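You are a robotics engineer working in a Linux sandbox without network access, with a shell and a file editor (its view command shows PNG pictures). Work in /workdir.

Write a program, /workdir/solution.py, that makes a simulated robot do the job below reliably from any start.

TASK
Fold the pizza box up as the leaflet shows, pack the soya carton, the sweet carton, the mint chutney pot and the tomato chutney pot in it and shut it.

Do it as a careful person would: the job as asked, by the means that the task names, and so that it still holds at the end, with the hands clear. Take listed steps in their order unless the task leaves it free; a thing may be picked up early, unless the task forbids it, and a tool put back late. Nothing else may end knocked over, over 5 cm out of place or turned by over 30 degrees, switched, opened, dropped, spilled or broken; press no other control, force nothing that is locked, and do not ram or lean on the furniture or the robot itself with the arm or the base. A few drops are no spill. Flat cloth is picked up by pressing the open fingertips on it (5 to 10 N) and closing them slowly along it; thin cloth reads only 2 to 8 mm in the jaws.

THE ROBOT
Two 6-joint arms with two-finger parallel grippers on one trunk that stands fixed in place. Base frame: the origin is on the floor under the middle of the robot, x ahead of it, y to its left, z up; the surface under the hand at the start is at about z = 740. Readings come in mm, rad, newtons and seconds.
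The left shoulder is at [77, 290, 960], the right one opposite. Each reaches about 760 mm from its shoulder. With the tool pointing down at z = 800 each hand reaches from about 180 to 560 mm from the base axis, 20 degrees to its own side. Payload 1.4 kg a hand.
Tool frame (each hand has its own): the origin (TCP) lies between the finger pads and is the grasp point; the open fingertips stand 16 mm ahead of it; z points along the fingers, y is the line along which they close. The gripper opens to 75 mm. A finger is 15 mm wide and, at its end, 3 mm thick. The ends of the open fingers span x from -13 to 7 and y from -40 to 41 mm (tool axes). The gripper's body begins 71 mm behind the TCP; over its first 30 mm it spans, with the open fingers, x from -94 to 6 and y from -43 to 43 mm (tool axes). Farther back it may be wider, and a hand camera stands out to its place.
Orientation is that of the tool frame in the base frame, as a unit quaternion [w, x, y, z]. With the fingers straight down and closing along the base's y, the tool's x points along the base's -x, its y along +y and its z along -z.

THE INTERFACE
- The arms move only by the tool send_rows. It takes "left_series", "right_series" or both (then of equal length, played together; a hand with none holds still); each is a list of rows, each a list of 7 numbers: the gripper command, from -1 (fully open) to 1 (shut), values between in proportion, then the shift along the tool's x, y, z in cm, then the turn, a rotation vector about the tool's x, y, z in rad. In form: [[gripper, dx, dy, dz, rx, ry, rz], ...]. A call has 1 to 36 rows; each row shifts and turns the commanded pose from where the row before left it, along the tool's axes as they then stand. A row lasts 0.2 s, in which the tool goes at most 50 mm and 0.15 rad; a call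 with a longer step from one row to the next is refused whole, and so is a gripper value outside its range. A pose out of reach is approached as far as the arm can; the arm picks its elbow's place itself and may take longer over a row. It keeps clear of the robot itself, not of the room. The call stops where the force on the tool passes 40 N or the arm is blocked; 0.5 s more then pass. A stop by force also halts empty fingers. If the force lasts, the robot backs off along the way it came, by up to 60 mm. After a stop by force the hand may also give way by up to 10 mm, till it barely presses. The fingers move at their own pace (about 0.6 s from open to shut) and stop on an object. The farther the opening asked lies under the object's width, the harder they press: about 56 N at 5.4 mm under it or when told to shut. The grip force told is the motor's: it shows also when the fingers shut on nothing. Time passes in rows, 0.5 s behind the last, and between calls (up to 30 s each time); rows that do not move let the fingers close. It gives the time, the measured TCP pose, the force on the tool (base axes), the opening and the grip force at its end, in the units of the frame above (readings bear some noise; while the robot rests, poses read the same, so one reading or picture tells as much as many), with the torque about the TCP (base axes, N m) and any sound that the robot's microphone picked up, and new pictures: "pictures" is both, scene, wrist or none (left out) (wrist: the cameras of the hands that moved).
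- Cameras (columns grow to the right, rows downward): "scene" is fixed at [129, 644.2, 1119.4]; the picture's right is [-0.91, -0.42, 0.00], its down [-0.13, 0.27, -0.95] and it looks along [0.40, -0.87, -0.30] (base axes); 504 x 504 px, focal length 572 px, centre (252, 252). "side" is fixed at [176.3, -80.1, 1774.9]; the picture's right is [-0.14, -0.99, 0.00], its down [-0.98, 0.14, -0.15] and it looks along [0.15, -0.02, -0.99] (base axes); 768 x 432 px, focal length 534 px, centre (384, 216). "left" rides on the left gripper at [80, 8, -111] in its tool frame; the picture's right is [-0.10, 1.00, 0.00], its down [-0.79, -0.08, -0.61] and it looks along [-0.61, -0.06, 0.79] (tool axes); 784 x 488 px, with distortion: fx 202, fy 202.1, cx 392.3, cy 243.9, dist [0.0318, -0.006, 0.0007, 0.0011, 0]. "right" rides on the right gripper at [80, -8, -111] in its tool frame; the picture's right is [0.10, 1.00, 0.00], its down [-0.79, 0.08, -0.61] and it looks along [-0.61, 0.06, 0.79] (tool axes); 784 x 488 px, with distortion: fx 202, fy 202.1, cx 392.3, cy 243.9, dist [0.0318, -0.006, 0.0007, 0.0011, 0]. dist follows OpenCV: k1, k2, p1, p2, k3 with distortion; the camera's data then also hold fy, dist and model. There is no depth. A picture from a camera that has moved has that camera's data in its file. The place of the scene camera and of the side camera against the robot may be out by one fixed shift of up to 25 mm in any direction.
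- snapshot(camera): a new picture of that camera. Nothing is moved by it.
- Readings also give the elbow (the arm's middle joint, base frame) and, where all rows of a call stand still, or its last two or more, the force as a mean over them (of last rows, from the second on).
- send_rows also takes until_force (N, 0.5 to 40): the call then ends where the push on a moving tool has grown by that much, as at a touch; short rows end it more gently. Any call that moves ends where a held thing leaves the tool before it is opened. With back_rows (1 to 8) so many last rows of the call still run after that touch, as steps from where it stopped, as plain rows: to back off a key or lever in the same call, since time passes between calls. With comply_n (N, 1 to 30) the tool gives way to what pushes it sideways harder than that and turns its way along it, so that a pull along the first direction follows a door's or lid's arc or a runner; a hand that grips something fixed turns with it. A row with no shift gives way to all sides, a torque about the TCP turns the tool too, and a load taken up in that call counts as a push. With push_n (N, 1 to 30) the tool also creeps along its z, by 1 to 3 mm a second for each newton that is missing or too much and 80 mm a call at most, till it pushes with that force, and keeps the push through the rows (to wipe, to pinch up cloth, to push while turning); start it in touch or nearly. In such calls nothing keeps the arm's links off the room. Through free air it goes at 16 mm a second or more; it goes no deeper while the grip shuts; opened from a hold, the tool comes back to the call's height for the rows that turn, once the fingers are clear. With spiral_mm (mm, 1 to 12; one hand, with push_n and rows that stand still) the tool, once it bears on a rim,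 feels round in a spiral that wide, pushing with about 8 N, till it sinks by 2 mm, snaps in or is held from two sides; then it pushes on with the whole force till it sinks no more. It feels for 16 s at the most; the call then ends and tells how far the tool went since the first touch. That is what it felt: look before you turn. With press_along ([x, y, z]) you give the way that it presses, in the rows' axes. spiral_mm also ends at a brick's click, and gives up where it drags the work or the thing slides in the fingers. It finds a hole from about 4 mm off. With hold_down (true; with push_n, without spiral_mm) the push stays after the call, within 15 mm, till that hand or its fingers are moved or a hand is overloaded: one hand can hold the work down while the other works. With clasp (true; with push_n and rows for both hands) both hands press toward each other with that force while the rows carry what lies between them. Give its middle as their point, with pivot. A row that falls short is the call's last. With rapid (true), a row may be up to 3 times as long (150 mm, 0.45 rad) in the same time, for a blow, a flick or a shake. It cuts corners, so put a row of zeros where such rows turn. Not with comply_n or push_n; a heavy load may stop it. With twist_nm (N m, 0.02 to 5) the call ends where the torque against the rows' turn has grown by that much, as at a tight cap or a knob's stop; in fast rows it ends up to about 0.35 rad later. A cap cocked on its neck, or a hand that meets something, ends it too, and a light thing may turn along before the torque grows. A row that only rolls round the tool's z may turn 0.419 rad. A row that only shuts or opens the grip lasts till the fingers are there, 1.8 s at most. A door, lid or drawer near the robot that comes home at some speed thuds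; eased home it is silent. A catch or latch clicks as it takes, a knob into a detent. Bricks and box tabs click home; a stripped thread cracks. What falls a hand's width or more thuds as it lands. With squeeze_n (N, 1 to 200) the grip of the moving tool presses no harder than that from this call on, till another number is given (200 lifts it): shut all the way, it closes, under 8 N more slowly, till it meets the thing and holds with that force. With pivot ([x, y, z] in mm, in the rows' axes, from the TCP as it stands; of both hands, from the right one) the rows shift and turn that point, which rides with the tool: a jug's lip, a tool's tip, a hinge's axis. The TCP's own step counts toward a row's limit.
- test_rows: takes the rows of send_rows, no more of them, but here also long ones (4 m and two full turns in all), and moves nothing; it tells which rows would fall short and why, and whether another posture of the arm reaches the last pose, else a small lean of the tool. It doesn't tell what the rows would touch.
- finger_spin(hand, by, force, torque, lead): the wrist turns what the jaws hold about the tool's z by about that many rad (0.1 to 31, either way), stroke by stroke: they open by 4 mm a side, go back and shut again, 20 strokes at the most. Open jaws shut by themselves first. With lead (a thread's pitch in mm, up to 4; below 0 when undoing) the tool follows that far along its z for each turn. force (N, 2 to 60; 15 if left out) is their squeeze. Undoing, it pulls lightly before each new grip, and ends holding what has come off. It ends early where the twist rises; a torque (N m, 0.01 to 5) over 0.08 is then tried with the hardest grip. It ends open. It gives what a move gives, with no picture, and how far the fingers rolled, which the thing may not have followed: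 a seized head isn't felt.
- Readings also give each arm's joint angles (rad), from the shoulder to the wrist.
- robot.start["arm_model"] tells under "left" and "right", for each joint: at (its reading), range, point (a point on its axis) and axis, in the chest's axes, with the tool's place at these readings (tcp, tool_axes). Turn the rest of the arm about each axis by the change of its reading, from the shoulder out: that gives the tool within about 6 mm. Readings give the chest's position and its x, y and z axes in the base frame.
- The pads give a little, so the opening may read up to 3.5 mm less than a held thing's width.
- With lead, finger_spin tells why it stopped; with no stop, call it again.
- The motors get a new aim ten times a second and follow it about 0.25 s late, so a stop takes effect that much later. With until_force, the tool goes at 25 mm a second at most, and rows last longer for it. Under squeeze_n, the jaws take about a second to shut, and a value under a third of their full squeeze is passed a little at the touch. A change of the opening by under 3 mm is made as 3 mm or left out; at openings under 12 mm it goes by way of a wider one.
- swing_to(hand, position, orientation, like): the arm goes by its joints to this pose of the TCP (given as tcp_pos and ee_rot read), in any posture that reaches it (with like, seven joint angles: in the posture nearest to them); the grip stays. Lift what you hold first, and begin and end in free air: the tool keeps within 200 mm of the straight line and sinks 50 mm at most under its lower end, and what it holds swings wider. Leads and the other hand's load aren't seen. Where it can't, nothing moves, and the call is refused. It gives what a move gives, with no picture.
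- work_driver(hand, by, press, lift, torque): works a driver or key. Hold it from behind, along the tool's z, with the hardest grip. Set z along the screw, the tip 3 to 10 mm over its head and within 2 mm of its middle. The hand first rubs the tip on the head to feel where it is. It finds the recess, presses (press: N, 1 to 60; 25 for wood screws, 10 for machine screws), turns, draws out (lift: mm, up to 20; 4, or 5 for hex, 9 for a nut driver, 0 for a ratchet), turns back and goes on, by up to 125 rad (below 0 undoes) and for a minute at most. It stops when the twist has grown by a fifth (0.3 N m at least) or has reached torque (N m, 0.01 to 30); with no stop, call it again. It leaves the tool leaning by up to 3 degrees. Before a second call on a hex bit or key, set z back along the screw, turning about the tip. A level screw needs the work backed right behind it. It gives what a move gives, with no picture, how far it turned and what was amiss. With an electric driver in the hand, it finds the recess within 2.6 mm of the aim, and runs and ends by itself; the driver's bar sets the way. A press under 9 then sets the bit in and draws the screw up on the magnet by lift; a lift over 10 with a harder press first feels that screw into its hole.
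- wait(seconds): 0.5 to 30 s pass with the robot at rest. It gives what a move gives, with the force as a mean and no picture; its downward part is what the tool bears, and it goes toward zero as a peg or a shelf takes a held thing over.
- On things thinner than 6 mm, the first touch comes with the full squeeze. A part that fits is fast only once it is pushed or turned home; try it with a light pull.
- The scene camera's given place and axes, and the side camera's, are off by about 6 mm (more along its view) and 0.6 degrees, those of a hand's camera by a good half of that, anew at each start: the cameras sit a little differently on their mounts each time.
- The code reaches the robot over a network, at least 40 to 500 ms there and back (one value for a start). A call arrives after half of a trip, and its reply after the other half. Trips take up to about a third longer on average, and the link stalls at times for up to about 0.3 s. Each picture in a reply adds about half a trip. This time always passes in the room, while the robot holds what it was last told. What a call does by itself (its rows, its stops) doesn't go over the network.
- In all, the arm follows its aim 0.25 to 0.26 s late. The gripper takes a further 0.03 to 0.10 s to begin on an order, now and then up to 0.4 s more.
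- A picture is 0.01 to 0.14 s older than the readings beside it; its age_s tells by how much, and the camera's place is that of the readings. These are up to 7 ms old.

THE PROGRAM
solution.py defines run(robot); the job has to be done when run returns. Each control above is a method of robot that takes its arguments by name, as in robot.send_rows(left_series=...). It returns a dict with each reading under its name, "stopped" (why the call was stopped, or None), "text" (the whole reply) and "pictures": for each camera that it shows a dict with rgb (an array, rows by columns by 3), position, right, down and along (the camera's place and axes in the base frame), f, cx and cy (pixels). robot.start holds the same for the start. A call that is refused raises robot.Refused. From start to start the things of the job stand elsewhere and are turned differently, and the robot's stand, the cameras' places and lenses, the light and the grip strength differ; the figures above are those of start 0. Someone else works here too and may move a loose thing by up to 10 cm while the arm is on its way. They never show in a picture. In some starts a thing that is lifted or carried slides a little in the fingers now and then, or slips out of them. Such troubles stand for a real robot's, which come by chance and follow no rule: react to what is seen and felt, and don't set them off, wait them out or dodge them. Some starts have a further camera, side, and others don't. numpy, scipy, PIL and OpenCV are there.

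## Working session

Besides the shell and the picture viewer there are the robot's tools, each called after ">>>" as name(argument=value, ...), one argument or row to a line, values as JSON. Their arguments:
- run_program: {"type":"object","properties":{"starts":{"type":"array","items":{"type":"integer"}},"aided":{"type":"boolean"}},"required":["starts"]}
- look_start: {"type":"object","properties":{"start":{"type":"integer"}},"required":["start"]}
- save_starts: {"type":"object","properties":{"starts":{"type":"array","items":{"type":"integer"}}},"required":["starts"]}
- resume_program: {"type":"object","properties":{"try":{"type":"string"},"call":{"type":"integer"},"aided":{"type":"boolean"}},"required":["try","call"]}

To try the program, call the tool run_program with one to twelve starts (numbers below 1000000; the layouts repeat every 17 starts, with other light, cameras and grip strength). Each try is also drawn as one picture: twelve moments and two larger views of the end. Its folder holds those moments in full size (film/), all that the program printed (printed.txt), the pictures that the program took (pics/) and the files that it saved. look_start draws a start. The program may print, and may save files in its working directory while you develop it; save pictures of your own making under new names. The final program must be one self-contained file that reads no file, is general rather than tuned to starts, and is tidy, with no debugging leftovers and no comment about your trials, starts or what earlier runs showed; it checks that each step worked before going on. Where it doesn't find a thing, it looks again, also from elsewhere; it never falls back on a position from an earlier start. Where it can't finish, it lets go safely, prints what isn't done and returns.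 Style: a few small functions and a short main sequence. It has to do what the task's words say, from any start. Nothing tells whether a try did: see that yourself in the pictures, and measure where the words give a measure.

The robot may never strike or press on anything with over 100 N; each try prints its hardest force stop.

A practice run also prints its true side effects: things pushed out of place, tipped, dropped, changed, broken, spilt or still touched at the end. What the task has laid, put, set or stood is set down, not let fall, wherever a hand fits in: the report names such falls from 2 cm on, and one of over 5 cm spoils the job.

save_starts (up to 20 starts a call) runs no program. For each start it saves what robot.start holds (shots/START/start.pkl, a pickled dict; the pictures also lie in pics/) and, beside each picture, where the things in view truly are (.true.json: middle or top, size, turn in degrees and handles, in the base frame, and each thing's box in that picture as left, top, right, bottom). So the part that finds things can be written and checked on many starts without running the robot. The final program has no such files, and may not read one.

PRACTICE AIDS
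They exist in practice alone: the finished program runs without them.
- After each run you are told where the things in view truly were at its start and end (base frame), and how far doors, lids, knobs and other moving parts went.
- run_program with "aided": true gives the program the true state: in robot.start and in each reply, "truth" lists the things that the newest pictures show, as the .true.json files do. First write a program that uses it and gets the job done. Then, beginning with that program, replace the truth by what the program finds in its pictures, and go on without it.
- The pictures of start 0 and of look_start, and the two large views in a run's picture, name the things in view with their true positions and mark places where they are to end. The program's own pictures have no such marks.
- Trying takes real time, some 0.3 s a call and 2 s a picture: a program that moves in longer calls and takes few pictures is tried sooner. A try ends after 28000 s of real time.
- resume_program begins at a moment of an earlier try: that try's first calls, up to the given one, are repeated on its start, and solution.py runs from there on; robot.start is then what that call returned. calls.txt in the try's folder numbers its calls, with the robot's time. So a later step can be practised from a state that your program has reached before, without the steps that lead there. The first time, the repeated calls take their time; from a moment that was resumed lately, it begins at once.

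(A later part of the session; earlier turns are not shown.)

```bash
cd /workdir && cat src/g_fold.py src/k_main.py
```

```text
# ---------------------------------------------------------------- creasing

# For each level crease: where one hand holds the card down, and where along the crease the other one works.
HOLDS = {'side-': (15, -42, 30), 'side+': (-5, -42, 30), 'wing-': (20, 190, 258), 'wing+': (-12, 186, 258), 'flap': (25, 188, -35)}


class Straddle:
    """A hand over a level crease, with its inner finger over the card and its outer finger at the panel's edge.

    Places are given by how far they lie outside the crease and above the table. A positive lean raises the outer finger;
    the pitch leans the hand along the crease, away from the other hand.
    """

    def __init__(self, arm, crease, pitch):
        panel = PANELS[crease]
        self.arm, self.out, self.length = arm, panel.out, (panel.outline @ panel.out[:2]).max() - panel.at
        self.hinge = panel.at * panel.out + HOLDS[crease][2] * np.abs(np.cross(panel.out, EZ))
        self.pitch = pitch * abs(panel.out[0])
        self.sense = min((1, -1), key=lambda s: abs(arm.solve(*arm.job.aim(self.hinge, down(heading(self.out) + 90 * s))[:2])[0][5]))

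    def aim(self, finger, out, up, lean, width, push=(0, 0), jaws=None):
        """The aim that has the tip of the outer (1) or inner (-1) finger at a place and pushes outward and upward with it."""
        across = rz(heading(self.out))
        R = across @ ry(-lean) @ across.T @ down(heading(self.out) + 90 * self.sense, self.pitch, 90)
        corner = TIP + vec(6 * np.sign(R[1, 0] * self.pitch), finger * self.sense * width / 2, 0)
        return self.arm.job.aim(self.hinge + out * self.out + up * EZ, R, jaws or width, push[0] * self.out + push[1] * EZ, corner)

    def station(self, angle, push=0.0, gap=0.0):
        """The aim of the outer finger that holds the panel at an angle: by its edge, and from upright on by its face."""
        (s, c), radius = sincos(angle), self.length - 12
        lean, width = np.interp(angle, (40, 160), (-6, 0)), np.interp(angle, (30, 90, 160), (60, 38, 28))
        if angle > 90:
            return self.aim(1, radius * c + 1.5 * s + gap, radius * s + 1.5 * (1 - c), lean, width, (-push * s, push * c))
        rise = np.interp(angle, (12, 30, 90), (-0.3, 0.3, 0))
        return self.aim(1, self.length * c + gap, max(0.5, self.length * s - 12), lean, width, (-push, push * rise))

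    def angle(self):
        """The panel's angle, while the outer fingertip presses on its face."""
        tip = self.arm.point(self.arm.at) - self.hinge
        return heading((tip @ self.out, tip[2] - 3)) % 360

    def descend(self, aim):
        high = aim._replace(p=vec(*aim.p[:2], TABLE + CLEAR + 20))
        self.arm.travel(high, height=0, squeeze_n=200)
        self.arm.settle(high, 3)
        self.arm.move(aim, step=15, free=True)
        self.arm.settle(aim, 1.5)

    def lift_edge(self, gap):
        """Stands on the inner finger, takes the flat panel's edge with the very tip of the outer one and leans over with it."""
        def stand(lean, jaws=self.length - 6, drag=4.0):
            return self.aim(-1, foot, 2.5, lean, max(jaws, arm.width - 1), (-drag, -23), jaws)

        arm, foot = self.arm, self.length + gap - OPEN
        self.descend(self.aim(-1, foot, 9, 1, OPEN))
        arm.move(self.aim(-1, foot, 0.5, 1, OPEN), stand(1, OPEN, 2), stand(-4.3, OPEN, 2), step=4)
        D('foot', self.lean(), arm.point(arm.at) - self.hinge, arm.job.reply['right_force'][2], quiet=True)  #dev
        arm.follow(stand(-4.3), squeeze_n=8, rest=3)
        arm.follow(stand(-2), turn=0.01)
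        for lean, turn in ((1, 0.015), (10, 0.04), (19, 0.05), (28, 0.05)):
            arm.follow(stand(lean), turn=turn, squeeze_n=11)
            if arm.grip < 2:
                break
        D('edge', self.lean(), arm.width, arm.grip)  #dev
        caught = arm.grip > 2
        arm.follow(stand(min(lean, 8), OPEN, 0), self.aim(-1, foot, 12, 2, OPEN), squeeze_n=200)
        return caught

    def lean(self):  #dev
        return np.degrees(np.arcsin(self.sense * self.arm.pose()[1][2, 1]))  #dev

    def fold_over(self, rest, peak):
        """Sweeps a raised panel upright, takes it anew just under its edge, presses it on to the peak angle and lets it spring back."""
        arm, start = self.arm, max(12, rest - 15)
        self.descend(self.station(start, gap=9).shifted(5 * EZ))
        if rest < 45:
            arm.move(self.station(start, gap=6), *(self.station(start + more, 5) for more in (0, 10, 20, 30, 40)), step=5)
            D('up', arm.point(arm.at) - self.hinge)  #dev
            arm.move(self.station(start + 40, gap=5), self.station(40, gap=8), step=10, free=True)
            rest = 52
        arm.move(*(self.station(angle, np.interp(angle, (rest, rest + 30, 130, 155), (0, 2.7, 3.2, 4)))
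                   for angle in np.arange(rest - 10, peak - 5, 10)), step=6)
        for push in (4, 5.5, 7, 9, 11):
            if self.angle() < peak - 2:
                arm.move(self.station(peak, push))
        D('peak', self.angle(), arm.point(arm.at) - self.hinge, np.linalg.norm(arm.force))  #dev
        arm.move(*map(self.station, (135, 115, 95, 75)), self.aim(1, 20, CLEAR, 0, 48), step=12, free=True)


def bend(holder, folder, crease, least, place):
    """Lifts a flat panel's edge and folds the panel over, with the card held down, till it rests at the least angle or more."""
    world, raised, peak = folder.world, False, 152
    for _ in range(9):
        rest = world.angle(crease)
        if rest > least:
            return
        if off(world.state[:3], place) > 24:
            holder.park()
            place_box(folder, place)
        sweeping = raised or rest > 22
        hand = Straddle(folder, crease, 28 * sweeping)
        if sweeping:
            folder.travel(hand.station(90).shifted(vec(0, -40, 70)), height=0)
            pin(holder, *HOLDS[crease][:2], down(-80, 47, -70) if PANELS[crease].parent == 'lid' else rx(34) @ down(0, 10), 0, 20)
            world.expect(crease, 55, 22)
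            hand.fold_over(rest, peak)
            unpin(holder)
            raised, peak = False, min(peak + 6, 170)
        else:
            world.expect(crease, 10, 5)
            raised = hand.lift_edge(7)
        look(folder, hand.aim(1, -10, 100, 0, OPEN))
    raise Stuck(f'the {crease} panel does not stay up')




# ---------------------------------------------------------------- the steps

def room(job):
    """The y up to which the table is free of the snacks and their board."""
    return min(top[1] for top in job.snacks.values()) - 72


def find_things(job):
    for arm in sorted((job.left, job.right), key=lambda arm: -SIDE[arm.hand] * arm.pose()[0][1]):
        arm.swing(arm.home)
    search_snacks(job.left, SNACKS)
    job.left.park()
    if room(job) < -70:
        raise Stuck('the board stands where the box has to be folded')
    survey(job.right, np.arange(0, 360, 6.0))
    place_box(job.right, vec(392, -205 if room(job) < 80 else -180, 184), 16)
    survey(job.right, np.arange(-8, 9, 4.0))
    job.right.park()
    survey(job.left, np.arange(-8, 9, 4.0))
    for hand in SIDE:
        job.world.trust(hand)
    search_snacks(job.left, SNACKS)
    job.left.park()


def raise_sides(job):
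    look(job.right)
    for side in ('side-', 'side+'):
        bend(job.left, job.right, side, 78, vec(392, np.clip(room(job) - 225, -205, -180), 184))
    job.left.park()


def turn_ears(job):
    for holder, pusher, end, name in ((job.left, job.right, 1, 'back'), (job.right, job.left, -1, 'front')):
        ears = {side: name + mark for side, mark in ((-1, ' ear-'), (1, ' ear+')) if job.world.angle(name + mark) < 45}
        if not ears:
            continue
        place_box(job.right, vec(372, np.clip(room(job) - 205, -195, -170), 187), 14)
        job.right.park()
        for side, ear in ears.items():
            job.world.expect(ear, 20, 25)
            turn_ear(holder, pusher, side, end)
            job.world.expect(ear, 65, 26)
        job.left.park()
        look(job.right)
        if min(map(job.world.angle, ears.values())) < 45:
            raise Stuck(f'a {name} ear does not stay turned in')


def raise_front(job):
    if job.world.angle('front') < 25:
        place_box(job.right, ROLLING_PLACE - np.clip(60 - room(job), 0, 48) * EY)
        for crease, angle, doubt in (('front', 35, 15), ('top', 10, 5), ('inner', 10, 5)):
            job.world.expect(crease, angle, doubt)
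        lift_front(job.right, job.left)
        job.left.park()
        look(job.right)
    if job.world.angle('front') < 25:
        raise Stuck('the front wall does not rise')


def lock_front(job):
    if not job.clicks:
        place_box(job.right, ROLLING_PLACE)
        pin(job.right, 28, 50, down(90, 25, 90), press=22)
        for crease, angle in (('front', 50), ('top', 35), ('inner', 55)):
            job.world.expect(crease, angle, 15)
        roll_front(job.left)
        if not pinch_roll(job.left):
            raise Stuck('the front wall does not roll over')
        unpin(job.right)
        job.right.park()
        pull_box(job.left, PACKING_PLACE + 3 * EZ)
        press_tabs(job.left)
        job.left.park()
    if not job.clicks:
        raise Stuck('the tabs do not click home')
    for crease in ('front', 'top', 'inner', 'front ear+', 'front ear-', 'side+', 'side-'):
        job.world.expect(crease, 89.6, 0.5)
    look(job.right)


def crease_lid(job):
    place_box(job.right, PACKING_PLACE, 16)
    for crease, least in (('wing-', 82), ('wing+', 82), ('flap', 75)):
        bend(job.left, job.right, crease, least, PACKING_PLACE)
    job.left.park()


def raise_back(job):
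    if job.world.angle('back') < 15:
        place_box(job.right, PACKING_PLACE)
        job.right.park()
        job.world.expect('back', 30, 13)
        job.world.expect('lid', 3, 4)
        lift_lid(job.left, job.right)
        job.right.park()
        look(job.left)
    if job.world.angle('back') < 15:
        raise Stuck('the back wall does not rise')


def pack_snacks(job):
    for snack in SNACKS:
        pack_snack(job.left, snack)


def shut_lid(job):
    tuck_lid(job.left, job.right)
    job.left.park()
    for crease in ('back', 'lid', 'flap', 'wing+', 'wing-'):
        job.world.expect(crease, 90, 4)
    look(job.right)
    job.right.park()


STEPS = (('find the blank and the snacks', find_things), ('raise the sides', raise_sides), ('turn the ears in', turn_ears),
         ('raise the front wall', raise_front), ('roll and lock the front wall', lock_front),
         ("crease the lid's wings and flap", crease_lid), ('raise the back wall', raise_back),
         ('pack the snacks', pack_snacks), ('shut the lid', shut_lid))


def clear_hands(job):
    """Both hands let go of the box and go home."""
    for arm in (job.left, job.right):
        arm.withdraw(min(OPEN, arm.width + 25), TABLE + 110)
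        arm.park()


def persist(job, step):
    """Does a step; after a mishap it clears the hands, looks at the box again and goes on from what it sees."""
    for last in (False, False, False, True):
        try:
            return step(job)
        except Stuck as mishap:
            D('MISHAP', mishap); cp('m%d' % SPY.n)  #dev
            if last or step in NO_RETRY:
                raise
            clear_hands(job)
            if step is not find_things:
                look(job.right)


NO_RETRY = (lock_front, shut_lid)  #dev
```

```bash
cd /workdir && cat src/h_two.py
```

```text
# ---------------------------------------------------------------- folding with both hands

PACKING_PLACE = vec(365, -100, 182)     # x, y and heading of the box where both hands reach all of it
ROLLING_PLACE = vec(388, -180, 184)
HEEL = vec(-94, 0, -71)                 # the far lower edge of the gripper's body

# Stations of the hand that works the front: y and z of a fingertip, the lean, the jaws' width and the push along y and z.
RAISE = vec((-211, 5, 28, 75, 0, 0), (-208, 0, 28, 75, 1, -1.5), (-188, 0, 28, 75, 1.5, -1), (-188, 10, 28, 75, 2.5, 0.5),
            (-187, 24, 28, 75, 2.5, 1), (-179, 42, 28, 75, 2.5, 1), (-160, 56, 28, 75, 2.5, 1), (-136, 68, 28, 75, 2, 0.5),
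            (-112, 76, 28, 75, 2, 0), (-90, 78, 28, 75, 2, 0), (-125, 76, 28, 75, 0, 0), (-150, 125, 28, 75, 0, 0))
ROLL = vec((-190, 56, 26, 0, 0, 0), (-150, 58, 26, 0, 0, 0), (-128, 68, 26, 0, 1, 0), (-108, 75, 26, 10, 2, 0),
           (-88, 79, 24, 35, 3.5, 0), (-69, 78, 20, 60, 3.5, -1.5), (-55, 67, 15, 68, 2, -3), (-49, 51, 10, 68, 0, -4),
           (-53, 35, 6, 64, -1.5, -5), (-64, 23, 3, 56, -2.5, -5), (-75, 18, 1, 45, -3, -3), (-79, 16, 0, 24, -1, -1))


def sweep_ear(arm, side, end):
    """Sweeps an ear round its upright crease, so far that it stays turned in and yet springs against the wall that rises."""
    job, R = arm.job, down(0, 22, 45 * end) if side < 0 else down(0, 18, 90 * end)
    way = [vec(side * (86.5 - 46 * s), end * (88.2 + 46 * c), 31 - 8 * max(c, 0)) for s, c in map(sincos, np.arange(-50, 113, 12.5))]
    way[0] = way[0] + (10 * side * (side > 0), 8 * end, 0)
    come_down(arm, way[0], R, 0)
    arm.move(*(job.aim(station, R) for station in way[1:]), step=8)
    for push in (0.7, 1.4, 2.1):
        if end * (arm.point() - way[-1])[1] > 2:
            arm.move(job.aim(way[-1], R, force=-push * end * EY))
    D('ear', arm.point() - way[-1])  #dev
    arm.move(*(job.aim(station, R) for station in way[-2:6:-1]), step=10)
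    arm.move(job.aim(way[7] + 55 * EZ, R), step=15, free=True)


def pinch_side(arm, side, end):
    """Pinches a side near the floor, leaning away from that end of the box; gives the aim that keeps the side upright."""
    y, lean = (-70, 35) if end > 0 else (50, 25)
    point, R = (87 * side, y, 10), ry(3 * side) @ down(-90 * end, lean, -90 * end)
    come_down(arm, (91 * side, y, 10), R, 62)
    arm.move(arm.job.aim(point, R, 30))
    if not 1 < arm.work_jaws(0, 30) < 6:
        raise Stuck('the side is not in the jaws')
    return arm.job.aim(point, R)


def turn_ear(holder, pusher, side, end):
    """One hand holds the box down by a side and keeps that upright; the other turns the side's ear."""
    hold = pinch_side(holder, side, end)
    holder.move(hold._replace(force=-12 * EZ))
    sweep_ear(pusher, side, end)
    holder.move(hold)
    holder.withdraw(45, TABLE + 100)


def front_stations(job, table, finger):
    """The aims for a table of stations: finger is 1 for the fingertip nearer the lid, -1 for the other."""
    return [job.aim((60, y, z), rx(lean) @ down(0, np.interp(y, (-160, -80), (0, 5))), width, (0, *push), TIP - finger * width / 2 * EY)
            for y, z, lean, width, *push in table]


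def reach_down(arm, aim):
    arm.travel(aim.shifted(60 * EZ), squeeze_n=200)
    arm.settle(aim.shifted(60 * EZ), 3)
    arm.move(aim, step=15, free=True)
    arm.settle(aim, 1.5)


def lift_front(holder, pusher):
    """One hand tips the box up by a side, so that a finger of the other gets under the front and can sweep it upright."""
    job, hold = holder.job, pinch_side(holder, 1, -1)
    way = front_stations(job, RAISE, -1)
    reach_down(pusher, way[0])
    tipped = Aim(hold.p + job.world.axes @ vec(0, 2, 13), job.world.axes @ rx(-3) @ ry(3) @ job.world.axes.T @ hold.R)
    holder.follow(tipped, step=5, free=True)
    holder.settle(tipped, 2)
    pusher.move(*way[1:3], step=7)
    D('under', pusher.point(pusher.at), holder.point())  #dev
    holder.follow(hold, hold._replace(force=-20 * EZ), step=4)
    D('down', pusher.point(pusher.at), holder.point())  #dev
    pusher.follow(*way[3:], step=7)
    holder.follow(hold)
    holder.withdraw(45, TABLE + 100)


def roll_front(arm):
    """Pushes the front wall upright and rolls its top and inner wall over the ears, down into the box."""
    way = front_stations(arm.job, ROLL, 1)
    reach_down(arm, way[0])
    for aim in way[1:]:
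        if aim.force[2] > -2.5:
            arm.follow(aim, step=7)
        elif not arm.bear_down(aim, step=7):
            raise Stuck('the inner wall does not go down')
        D('roll', arm.point(arm.at)[1:], arm.force[2])  #dev


def pinch_roll(arm):
    """Closes the jaws over the rolled wall near its end, and tells whether its three layers lie between them."""
    aim = arm.job.aim((60, -88.2, 18), down(0, 5), 14)
    for _ in range(3):
        arm.follow(aim, step=7)
        if arm.point()[0] > 52:
            break
        aim = aim.shifted((60 - arm.point()[0]) * arm.world.axes[:, 0])
    arm.work_jaws(0, 30)
    D('pinch', arm.point(), arm.width, arm.grip)  #dev
    return 6.5 < arm.width < 11.5 and arm.point()[2] < 30


def press_tabs(arm):
    """Leans the gripper's heel on the pinched wall; each pinch lines the tabs up, and as it slackens they go home."""
    job, point, clicks = arm.job, vec(*arm.point()[:2], 16) + 5 * EX, arm.job.clicks
    arm.work_jaws(11)
    arm.follow(job.aim(point + 6 * EZ, down(0, -22)), turn=0.05)
    for press in (22, 27, 27, 32, 34):
        arm.follow(job.aim(point, down(0, -25), force=-press * EZ, at=HEEL), step=3)
        arm.work_jaws(0, 25)
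        arm.work_jaws(14)
        D('press', press, arm.point(), vec(*job.reply['left_force']))  #dev
        if job.clicks > clicks:
            break
    arm.follow(job.aim(point + 6 * EZ, down(0, -22), 14), job.aim(point + 22 * EZ, down(0, -10), 45))
    arm.move(job.aim(point + 60 * EZ, down(0, 5), OPEN), step=15)


def lift_lid(holder, lifter):
    """Holds the floor down and swings the back wall upright, with the lid, by a wing that pivots in the jaws."""
    job, wing = holder.job, holder.world.angle('wing+')
    R = down(90, 90 - wing, 0)

    def station(back, lid):
        return job.aim(folded('wing+', vec(106, 275, 0), {'back': back, 'lid': lid, 'wing+': wing}), R, on=8 * EZ)

    pin(holder, 15, -30, rx(30) @ down(0, 10), 0, 14)
    come_down(lifter, folded('wing+', vec(98, 275, 0), {'wing+': wing}), R, 45)
    if 1 < lifter.work_jaws(0, 20) < 6:
        lifter.move(*(station(back, 5) for back in (5, 15, 30, 45, 60, 75, 91, 75, 60, 45, 38)), step=15)
    D('lifted', lifter.width)  #dev
    lifter.withdraw(30, lifter.pose()[0][2] + 50)
    lifter.move(Aim(*lifter.pose()).shifted(45 * job.world.axes[:, 0]))
    unpin(holder)


def on_lid(job, back, lid, press=0.0):
    """The aim of shut fingers that push the lid from behind: by its far edge while it overhangs, then by its face."""
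    R, angles = rx(-30) @ down(0, 12), {'back': back, 'lid': lid}
    if back + lid < 77:
        return job.aim(folded('lid', vec(0, 314.7, -HALF_CARD), angles), R, 0, on=vec(0, 13.8, -19))
    return job.aim(folded('lid', vec(0, 272, -HALF_CARD), angles), R, 0, -press * EZ, on=TIP + np.interp(lid, (30, 90), (3, 0)) * EY)


def tuck_lid(guide, pusher):
    """One hand swings the lid down; the other holds the front wall and, like a shoehorn, guides the flap in behind it."""
    job = guide.job
    come_down(guide, (15, -78, 60), rx(42) @ down(0, 10), 0, 90)
    guide.move(job.aim((15, -78, 48), rx(42) @ down(0, 10), force=-10 * EZ), step=4)
    start = min(job.world.angle('back') - 14, 20)
    pusher.travel(on_lid(job, start, 5).shifted(job.world.axes @ vec(40, 50, 80)), height=0)
    pusher.move(on_lid(job, start, 5).shifted(job.world.axes @ vec(0, 30, 0)), free=True)
    pusher.move(*(on_lid(job, back, 8) for back in np.linspace(start, 91, 7)), step=20)
    pusher.move(*(on_lid(job, 90, lid) for lid in (20, 35, 50, 61)), step=10)
    D('lid', pusher.point())  #dev
    guide.move(job.aim((15, -74, 50), rx(18) @ down(0, 10), force=-2 * EZ), turn=0.05)
    D('horn', guide.point())  #dev
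    pusher.move(*(on_lid(job, 90, lid) for lid in (68, 75, 82)), step=7)
    tucked = pusher.point()[2] < 79
    D('lid', pusher.point())  #dev
    if not tucked:
        pusher.move(on_lid(job, 90, 55), step=10)
    guide.move(Aim(*guide.pose()), *(job.aim(point, rx(25) @ down(0, 10)) for point in ((15, -92, 90), (15, -135, 110))), step=10)
    D('horn out')  #dev
    if tucked:
        pusher.move(on_lid(job, 90, 87), on_lid(job, 90, 90, 3), step=5)
        D('pressed', pusher.point())  #dev
    unpin(pusher)
```

```bash
cd /workdir && cat src/c_vision.py src/d_world.py
```

```text
# ---------------------------------------------------------------- pictures

CARD_OVER_TABLE = 0.26      # how much the card's log(red / blue) lies above the table's
UNSURE = 10.0               # a panel whose angle is in this much doubt is not used to place the box


def project(picture, pose, points):
    """Pixels of points, seen by a camera at pose = (position, axes); nan for what lies out of its sight."""
    x, y, z = np.moveaxis((points - pose[0]) @ pose[1], -1, 0)
    z = np.where(z > 0.39 * np.hypot(x, y), z, np.nan)
    x, y = x / z, y / z
    k1, k2, p1, p2, k3 = picture.get('dist', np.zeros(5))
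    r2 = x * x + y * y
    k = 1 + r2 * (k1 + r2 * (k2 + r2 * k3))
    x, y = x * k + 2 * p1 * x * y + p2 * (r2 + 2 * x * x), y * k + p1 * (r2 + 2 * y * y) + 2 * p2 * x * y
    return np.stack([picture['f'] * x + picture['cx'], picture.get('fy', picture['f']) * y + picture['cy']], -1) - 0.5


def colours_at(picture, pixels):
    """Smoothed colours at a grid of pixels; black outside the picture."""
    if 'smooth' not in picture:
        picture['smooth'] = cv2.GaussianBlur(picture['rgb'].astype(np.float32), (0, 0), 0.7)
    return cv2.remap(picture['smooth'], np.nan_to_num(pixels, nan=-9).astype(np.float32), None, cv2.INTER_LINEAR)


def brownness(colours):
    return np.log((colours[..., 0] + 4) / (colours[..., 2] + 4))


def table_grid(x0, x1, y0, y1, step, z):
    x, y = np.meshgrid(np.arange(x0, x1, step), np.arange(y0, y1, step))
    return np.dstack([x, y, np.full(x.shape, z)]).astype(float)


def find_edges(picture, pixels, normals, reach, limit):
    """For each pixel, how far along its normal the card ends and the table begins; nan where no such edge is near."""
    steps = np.arange(-reach - 4, reach + 4.1, 0.5)
    colours = colours_at(picture, pixels[:, None] + steps[None, :, None] * normals[:, None])
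    brown, green = brownness(colours), colours[..., 1]
    inside, outside = np.s_[:, 3:-13], np.s_[:, 13:-3]
    fits = (brown[inside] > limit) & (brown[outside] < limit) & (brown[outside] > limit - 0.3) & (green.min(1, keepdims=True) > 1) \
        & (green[outside] > 0.75 * green[inside]) & (green[inside] > 0.3 * green[outside])
    drop = np.where(fits, brown[inside] - brown[outside], 0)
    best = (np.minimum(drop, 0.3) * (1 - 0.3 * np.abs(steps[8:-8]) / reach)).argmax(1)
    rows, near = np.arange(len(best))[:, None], best[:, None] + np.arange(3, 14)
    window = colours[rows, near]
    slope = np.einsum('nkc,nc->nk', window[:, 2:] - window[:, :-2], window[:, -1] - window[:, 0]).clip(1e-3) ** 2
    return np.where(drop[rows[:, 0], best] > 0.14, np.sum(slope * steps[near[:, 1:-1]], 1) / slope.sum(1), np.nan)


def nudged(pose, change):
    return pose[0] + change[:3], spin(change[3:6]) @ pose[1]


def match_box(picture, pose, spread, angles, doubts, limit):
    """Fits the camera's pose (box frame, with covariance spread) and the crease angles to the box's outline.

    Returns the changes to both, their covariance and the share of each panel's outline that was found.
    """
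    size = 6 + len(angles)
    root = np.zeros((size, size))
    root[:6, :6], root[6:, 6:] = np.linalg.cholesky(spread), np.diag(doubts)
    state, sure = np.zeros(size), {'floor': True}
    for name, doubt in zip(CREASES, doubts):
        sure[name] = doubt < UNSURE and sure[PANELS[name].parent]
    for reach in (20, 12, 7, 4, 3):
        change = root @ state
        now = nudged(pose, change)
        index, face, points, outward = silhouette(angles + change[6:], now[0])
        pixels = project(picture, now, points)
        along = project(picture, now, points + np.cross(outward, points - now[0]) / 300) - pixels
        normals = along[:, ::-1] * (1, -1) / np.linalg.norm(along, axis=1, keepdims=True)
        normals *= np.sign(np.sum(normals * (project(picture, now, points + outward) - pixels), 1))[:, None]
        edges = find_edges(picture, pixels, normals, reach, limit)
        found = np.isfinite(edges) & np.array(list(sure.values()))[EDGE_PANEL[index]]
        targets = (pixels + edges[:, None] * normals)[found]

        def misses(trial):
            change = root @ trial
            seen = project(picture, nudged(pose, change), edge_places(angles + change[6:], index[found], face[found]))
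            return np.nan_to_num(np.sum((seen - targets) * normals[found], 1))

        def costs(trial):
            scale, miss = max(0.6, reach / 6), misses(trial)
            return np.concatenate([np.sign(miss) * np.sqrt(np.log1p((miss / scale) ** 2)), trial])

        fit = least_squares(costs, state, max_nfev=15)
        state = fit.x
    good = index[found][np.abs(misses(state)) < 1.2]
    support = {name: int(np.sum(EDGE_PANEL[good] == i)) for i, name in enumerate(PANELS)}
    return root @ state, root @ np.linalg.inv(fit.jac.T @ fit.jac) @ root.T, support


def fingertip_pixel(grey, guess):
    """The apex of the dark finger near a pixel: the middle of its topmost row that is four pixels wide."""
    zoom, (left, top) = 4, np.round(guess - 16).astype(int)
    patch = cv2.resize(grey[top:top + 40, left:left + 32], None, fx=zoom, fy=zoom, interpolation=cv2.INTER_LINEAR)
    dark = patch < (np.percentile(patch, 3) + np.percentile(patch, 70)) / 2
    row = max(np.flatnonzero(dark.sum(1) < 4 * zoom), default=0)
    return vec(left, top) + (vec(np.flatnonzero(dark[row]).mean() if dark[row].any() else np.nan, row) + 0.5) / zoom - 0.5


# ---------------------------------------------------------------- what is known

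APEX = vec(7, 39.2, 12.5)    # the tool point at which fingertip_pixel finds an open finger
SLOTS = {'left': np.s_[3:45], 'right': np.s_[45:87], 'scene': np.s_[87:93], 'side': np.s_[93:99]}


class World:
    """A Kalman filter over the box's place and the flaws of both arms and all cameras, with the crease angles beside it."""

    def __init__(self):
        self.state, sigma = np.zeros(99), np.ones(99)
        for hand in SIDE:
            flaws = [np.r_[[2.0] * 3, 0.005 + 0.04 * np.abs(axis)] for axis, _ in links(hand)] + [vec(4, 4, 4, 0.008, 0.008, 0.008)]
            flaws[0][:3] = 5
            sigma[SLOTS[hand]] = np.ravel(flaws)
        sigma[SLOTS['scene']] = sigma[SLOTS['side']] = vec(15, 15, 15, 0.012, 0.012, 0.012)
        self.spread = np.diag(sigma ** 2)
        self.angles, self.doubts = np.zeros(len(CREASES)), np.full(len(CREASES), 0.05)
        self.limits, self.support = {}, {}

    @property
    def origin(self):
        return vec(self.state[0], self.state[1], TABLE)

    @property
    def axes(self):
        return rz(self.state[2])

    def angle(self, crease):
        return self.angles[CREASES.index(crease)]

    def expect(self, crease, angle, doubt):
        self.angles[CREASES.index(crease)], self.doubts[CREASES.index(crease)] = angle, doubt
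        NEW.add(crease)  #dev

    def loosen(self, shift=8.0, turn=3.0):
        """The box may have moved, and its raised panels a little."""
        self.doubts = np.maximum(self.doubts, 3.0 * (self.angles > 3))
        self.spread[:3], self.spread[:, :3] = 0, 0
        self.spread[:3, :3] = np.diag([shift, shift, turn]) ** 2

    def trust(self, hand):
        """This arm's flaws are known well enough; no later picture is to change them."""
        self.spread[SLOTS[hand]], self.spread[:, SLOTS[hand]] = 0, 0

    def tool(self, hand, q, slack, state=None):
        """The true TCP pose at the joint readings q; slack tells to which side the shoulder's play was last taken up."""
        flaws = (self.state if state is None else state)[SLOTS[hand]].reshape(7, 6)
        weight = 8.6 * np.sin(q[1]) + 5.3 * np.sin(q[1] + q[2] - 0.24) + 1.5 * np.sin(q[1:4].sum())
        return forward(hand, q + vec(-0.0033 * slack, 0.0013 * (weight - 9), 0, 0, 0, 0), flaws)[:2]

    def camera(self, picture, state=None):
        """The true pose of the camera that took a picture."""
        flaw = (self.state if state is None else state)[SLOTS[picture['camera']]][-6:]
        position, axes = nudged(picture['mount'], flaw)
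        if picture['camera'] not in SIDE:
            return position, axes
        p, R = self.tool(picture['camera'], picture['joints'], picture['slack'], state)
        return p + R @ position, R @ axes

    def camera_at_box(self, picture, state):
        position, axes = self.camera(picture, state)
        back = rz(-state[2])
        return back @ (position - vec(state[0], state[1], TABLE)), back @ axes

    def slopes(self, measure, camera):
        """The Jacobian of a measure of the state that depends on the box and one camera."""
        value = measure(self.state)
        H = np.zeros((len(value), len(self.state)))
        for i in np.r_[0:3, SLOTS[camera]]:
            H[:, i] = (measure(self.state + 1e-4 * (np.arange(len(self.state)) == i)) - value) / 1e-4
        return H

    def learn_fingertips(self, pictures):
        """Ties a hand's camera to its open fingertips, from pictures with different backgrounds."""
        first = pictures[0]
        grey = np.max([cv2.GaussianBlur(picture['rgb'].astype(np.float32).mean(2), (0, 0), 0.5) for picture in pictures], 0)

        def apexes(state):
            return project(first, nudged(first['mount'], state[SLOTS[first['camera']]][-6:]), APEX * vec((1, 1, 1), (1, -1, 1))).ravel()

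        miss = np.ravel([fingertip_pixel(grey, guess) for guess in apexes(self.state).reshape(2, 2)]) - apexes(self.state)
        if np.all(np.abs(miss) < 14):
            H = self.slopes(apexes, first['camera'])
            gain = self.spread @ H.T @ np.linalg.inv(H @ self.spread @ H.T + 0.4 ** 2 * np.eye(4))
            self.state, self.spread = self.state + gain @ miss, self.spread - gain @ H @ self.spread

    def card_limit(self, picture):
        """The brownness that parts card from table in this camera's pictures."""
        if picture['camera'] not in self.limits:
            colours = colours_at(picture, project(picture, self.camera(picture), table_grid(220, 560, -560, 400, 4, TABLE)))
            lit = colours[..., 1] > 0.6 * np.percentile(colours[..., 1], 80)
            counts, bins = np.histogram(brownness(colours[lit]), np.arange(-0.3, 1.0, 0.02))
            counts = np.convolve(counts, [1, 2, 3, 2, 1], 'same')
            gap = round(CARD_OVER_TABLE / 0.02)
            self.limits[picture['camera']] = bins[np.argmax(counts[:-gap] * np.sqrt(counts[gap:]))] + 0.01 + CARD_OVER_TABLE / 2
        return self.limits[picture['camera']]

    def votes(self, picture, grid):
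        """For points of the table: 1 where the picture shows card toward them, -1 where it doesn't, 0 where it can't tell."""
        colours = colours_at(picture, project(picture, self.camera(picture), grid))
        above = brownness(colours) - self.card_limit(picture)
        lit = colours[..., 1] > 0.45 * np.percentile(colours[..., 1][colours[..., 1] > 0], 80)
        return (lit * np.where((above > 0) & (above < 0.3), 1, -1)).astype(np.float32)

    def search(self, picture, turns):
        """Puts the box where its shape best covers the card in a picture, trying these turns of it."""
        grid, patch = table_grid(-240, 1040, -880, 680, 4, TABLE), table_grid(-400, 400, -400, 400, 4, 0)
        votes, eye, best = self.votes(picture, grid), self.camera_at_box(picture, self.state)[0], (-np.inf,)
        shape = hits_box(self.angles, eye, patch.reshape(-1, 3)).reshape(patch.shape[:2]).astype(np.float32)
        shape = 1.5 * shape - 0.5 * cv2.dilate(shape, np.ones((11, 11)))
        for yaw in self.state[2] + turns:
            turned = cv2.warpAffine(shape, cv2.getRotationMatrix2D((100, 100), -yaw, 1), shape.shape)
            _, score, _, (column, row) = cv2.minMaxLoc(cv2.matchTemplate(votes, turned, cv2.TM_CCORR))
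            best = max(best, (score, *grid[row + 100, column + 100, :2], yaw))
        self.state[:3] = best[1:]
        self.loosen(25, 6)

    def read_creases(self, picture):
        """Gives each crease in doubt the angle at which the box's shape best covers the card in a picture."""
        patch, eye = table_grid(-260, 260, -300, 420, 4, 0), self.camera_at_box(picture, self.state)[0]
        votes = self.votes(picture, self.origin + patch @ self.axes.T).ravel()
        rays, votes = patch.reshape(-1, 3)[votes != 0], votes[votes != 0]
        for i in np.flatnonzero(self.doubts >= UNSURE):
            tries = np.arange(max(0, self.angles[i] - 2.5 * self.doubts[i]), self.angles[i] + 2.5 * self.doubts[i], 3.0)
            scores = [votes[hits_box(np.where(np.arange(len(CREASES)) == i, angle, self.angles), eye, rays)].sum() for angle in tries]
            self.angles[i], self.doubts[i] = tries[np.argmax(scores - ((tries - self.angles[i]) / self.doubts[i]) ** 2)], 4.0

    def see(self, picture, least=40):
        """Updates everything from the box's outline in a picture, if enough of that is found; tells whether it was."""
        def away_from(pose):
            def measure(state):
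                position, axes = self.camera_at_box(picture, state)
                return np.r_[position - pose[0], rotvec_of(axes @ pose[1].T)]
            return measure

        noise = np.diag(vec(0.7, 0.7, 0.7, 0.0025, 0.0025, 0.0025) ** 2)
        guess = self.camera_at_box(picture, self.state)
        H = self.slopes(away_from(guess), picture['camera'])
        before = H @ self.spread @ H.T + noise
        change, after, self.support = match_box(picture, guess, before, self.angles, self.doubts, self.card_limit(picture))
        if sum(self.support.values()) < least:
            return False
        start, measure = self.state, away_from(nudged(guess, change))
        for _ in range(3):
            H = self.slopes(measure, picture['camera'])
            gain = self.spread @ H.T @ np.linalg.inv(H @ self.spread @ H.T + noise)
            self.state = start + gain @ (H @ (self.state - start) - measure(self.state))
        settled = np.eye(len(start)) - gain @ H
        self.spread = settled @ self.spread @ settled.T + gain @ (noise + after[:6, :6]) @ gain.T
        self.angles, self.doubts = self.angles + change[6:], np.sqrt(np.diag(after)[6:])
        return True


def labelled(picture, camera, reply, slack=0.0):
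    """A picture with what World needs to know of it: its camera, that camera's mount and the arm's joints."""
    position = vec(*picture['position'])
    u, _, vt = np.linalg.svd(vec(picture['right'], picture['down'], picture['along']).T)
    if camera not in SIDE:
        return dict(picture, camera=camera, mount=(position, u @ vt))
    p, R = reading(reply, camera)
    return dict(picture, camera=camera, mount=((position - p) @ R, R.T @ u @ vt), joints=inverse(camera, p, R)[0], slack=slack)
```

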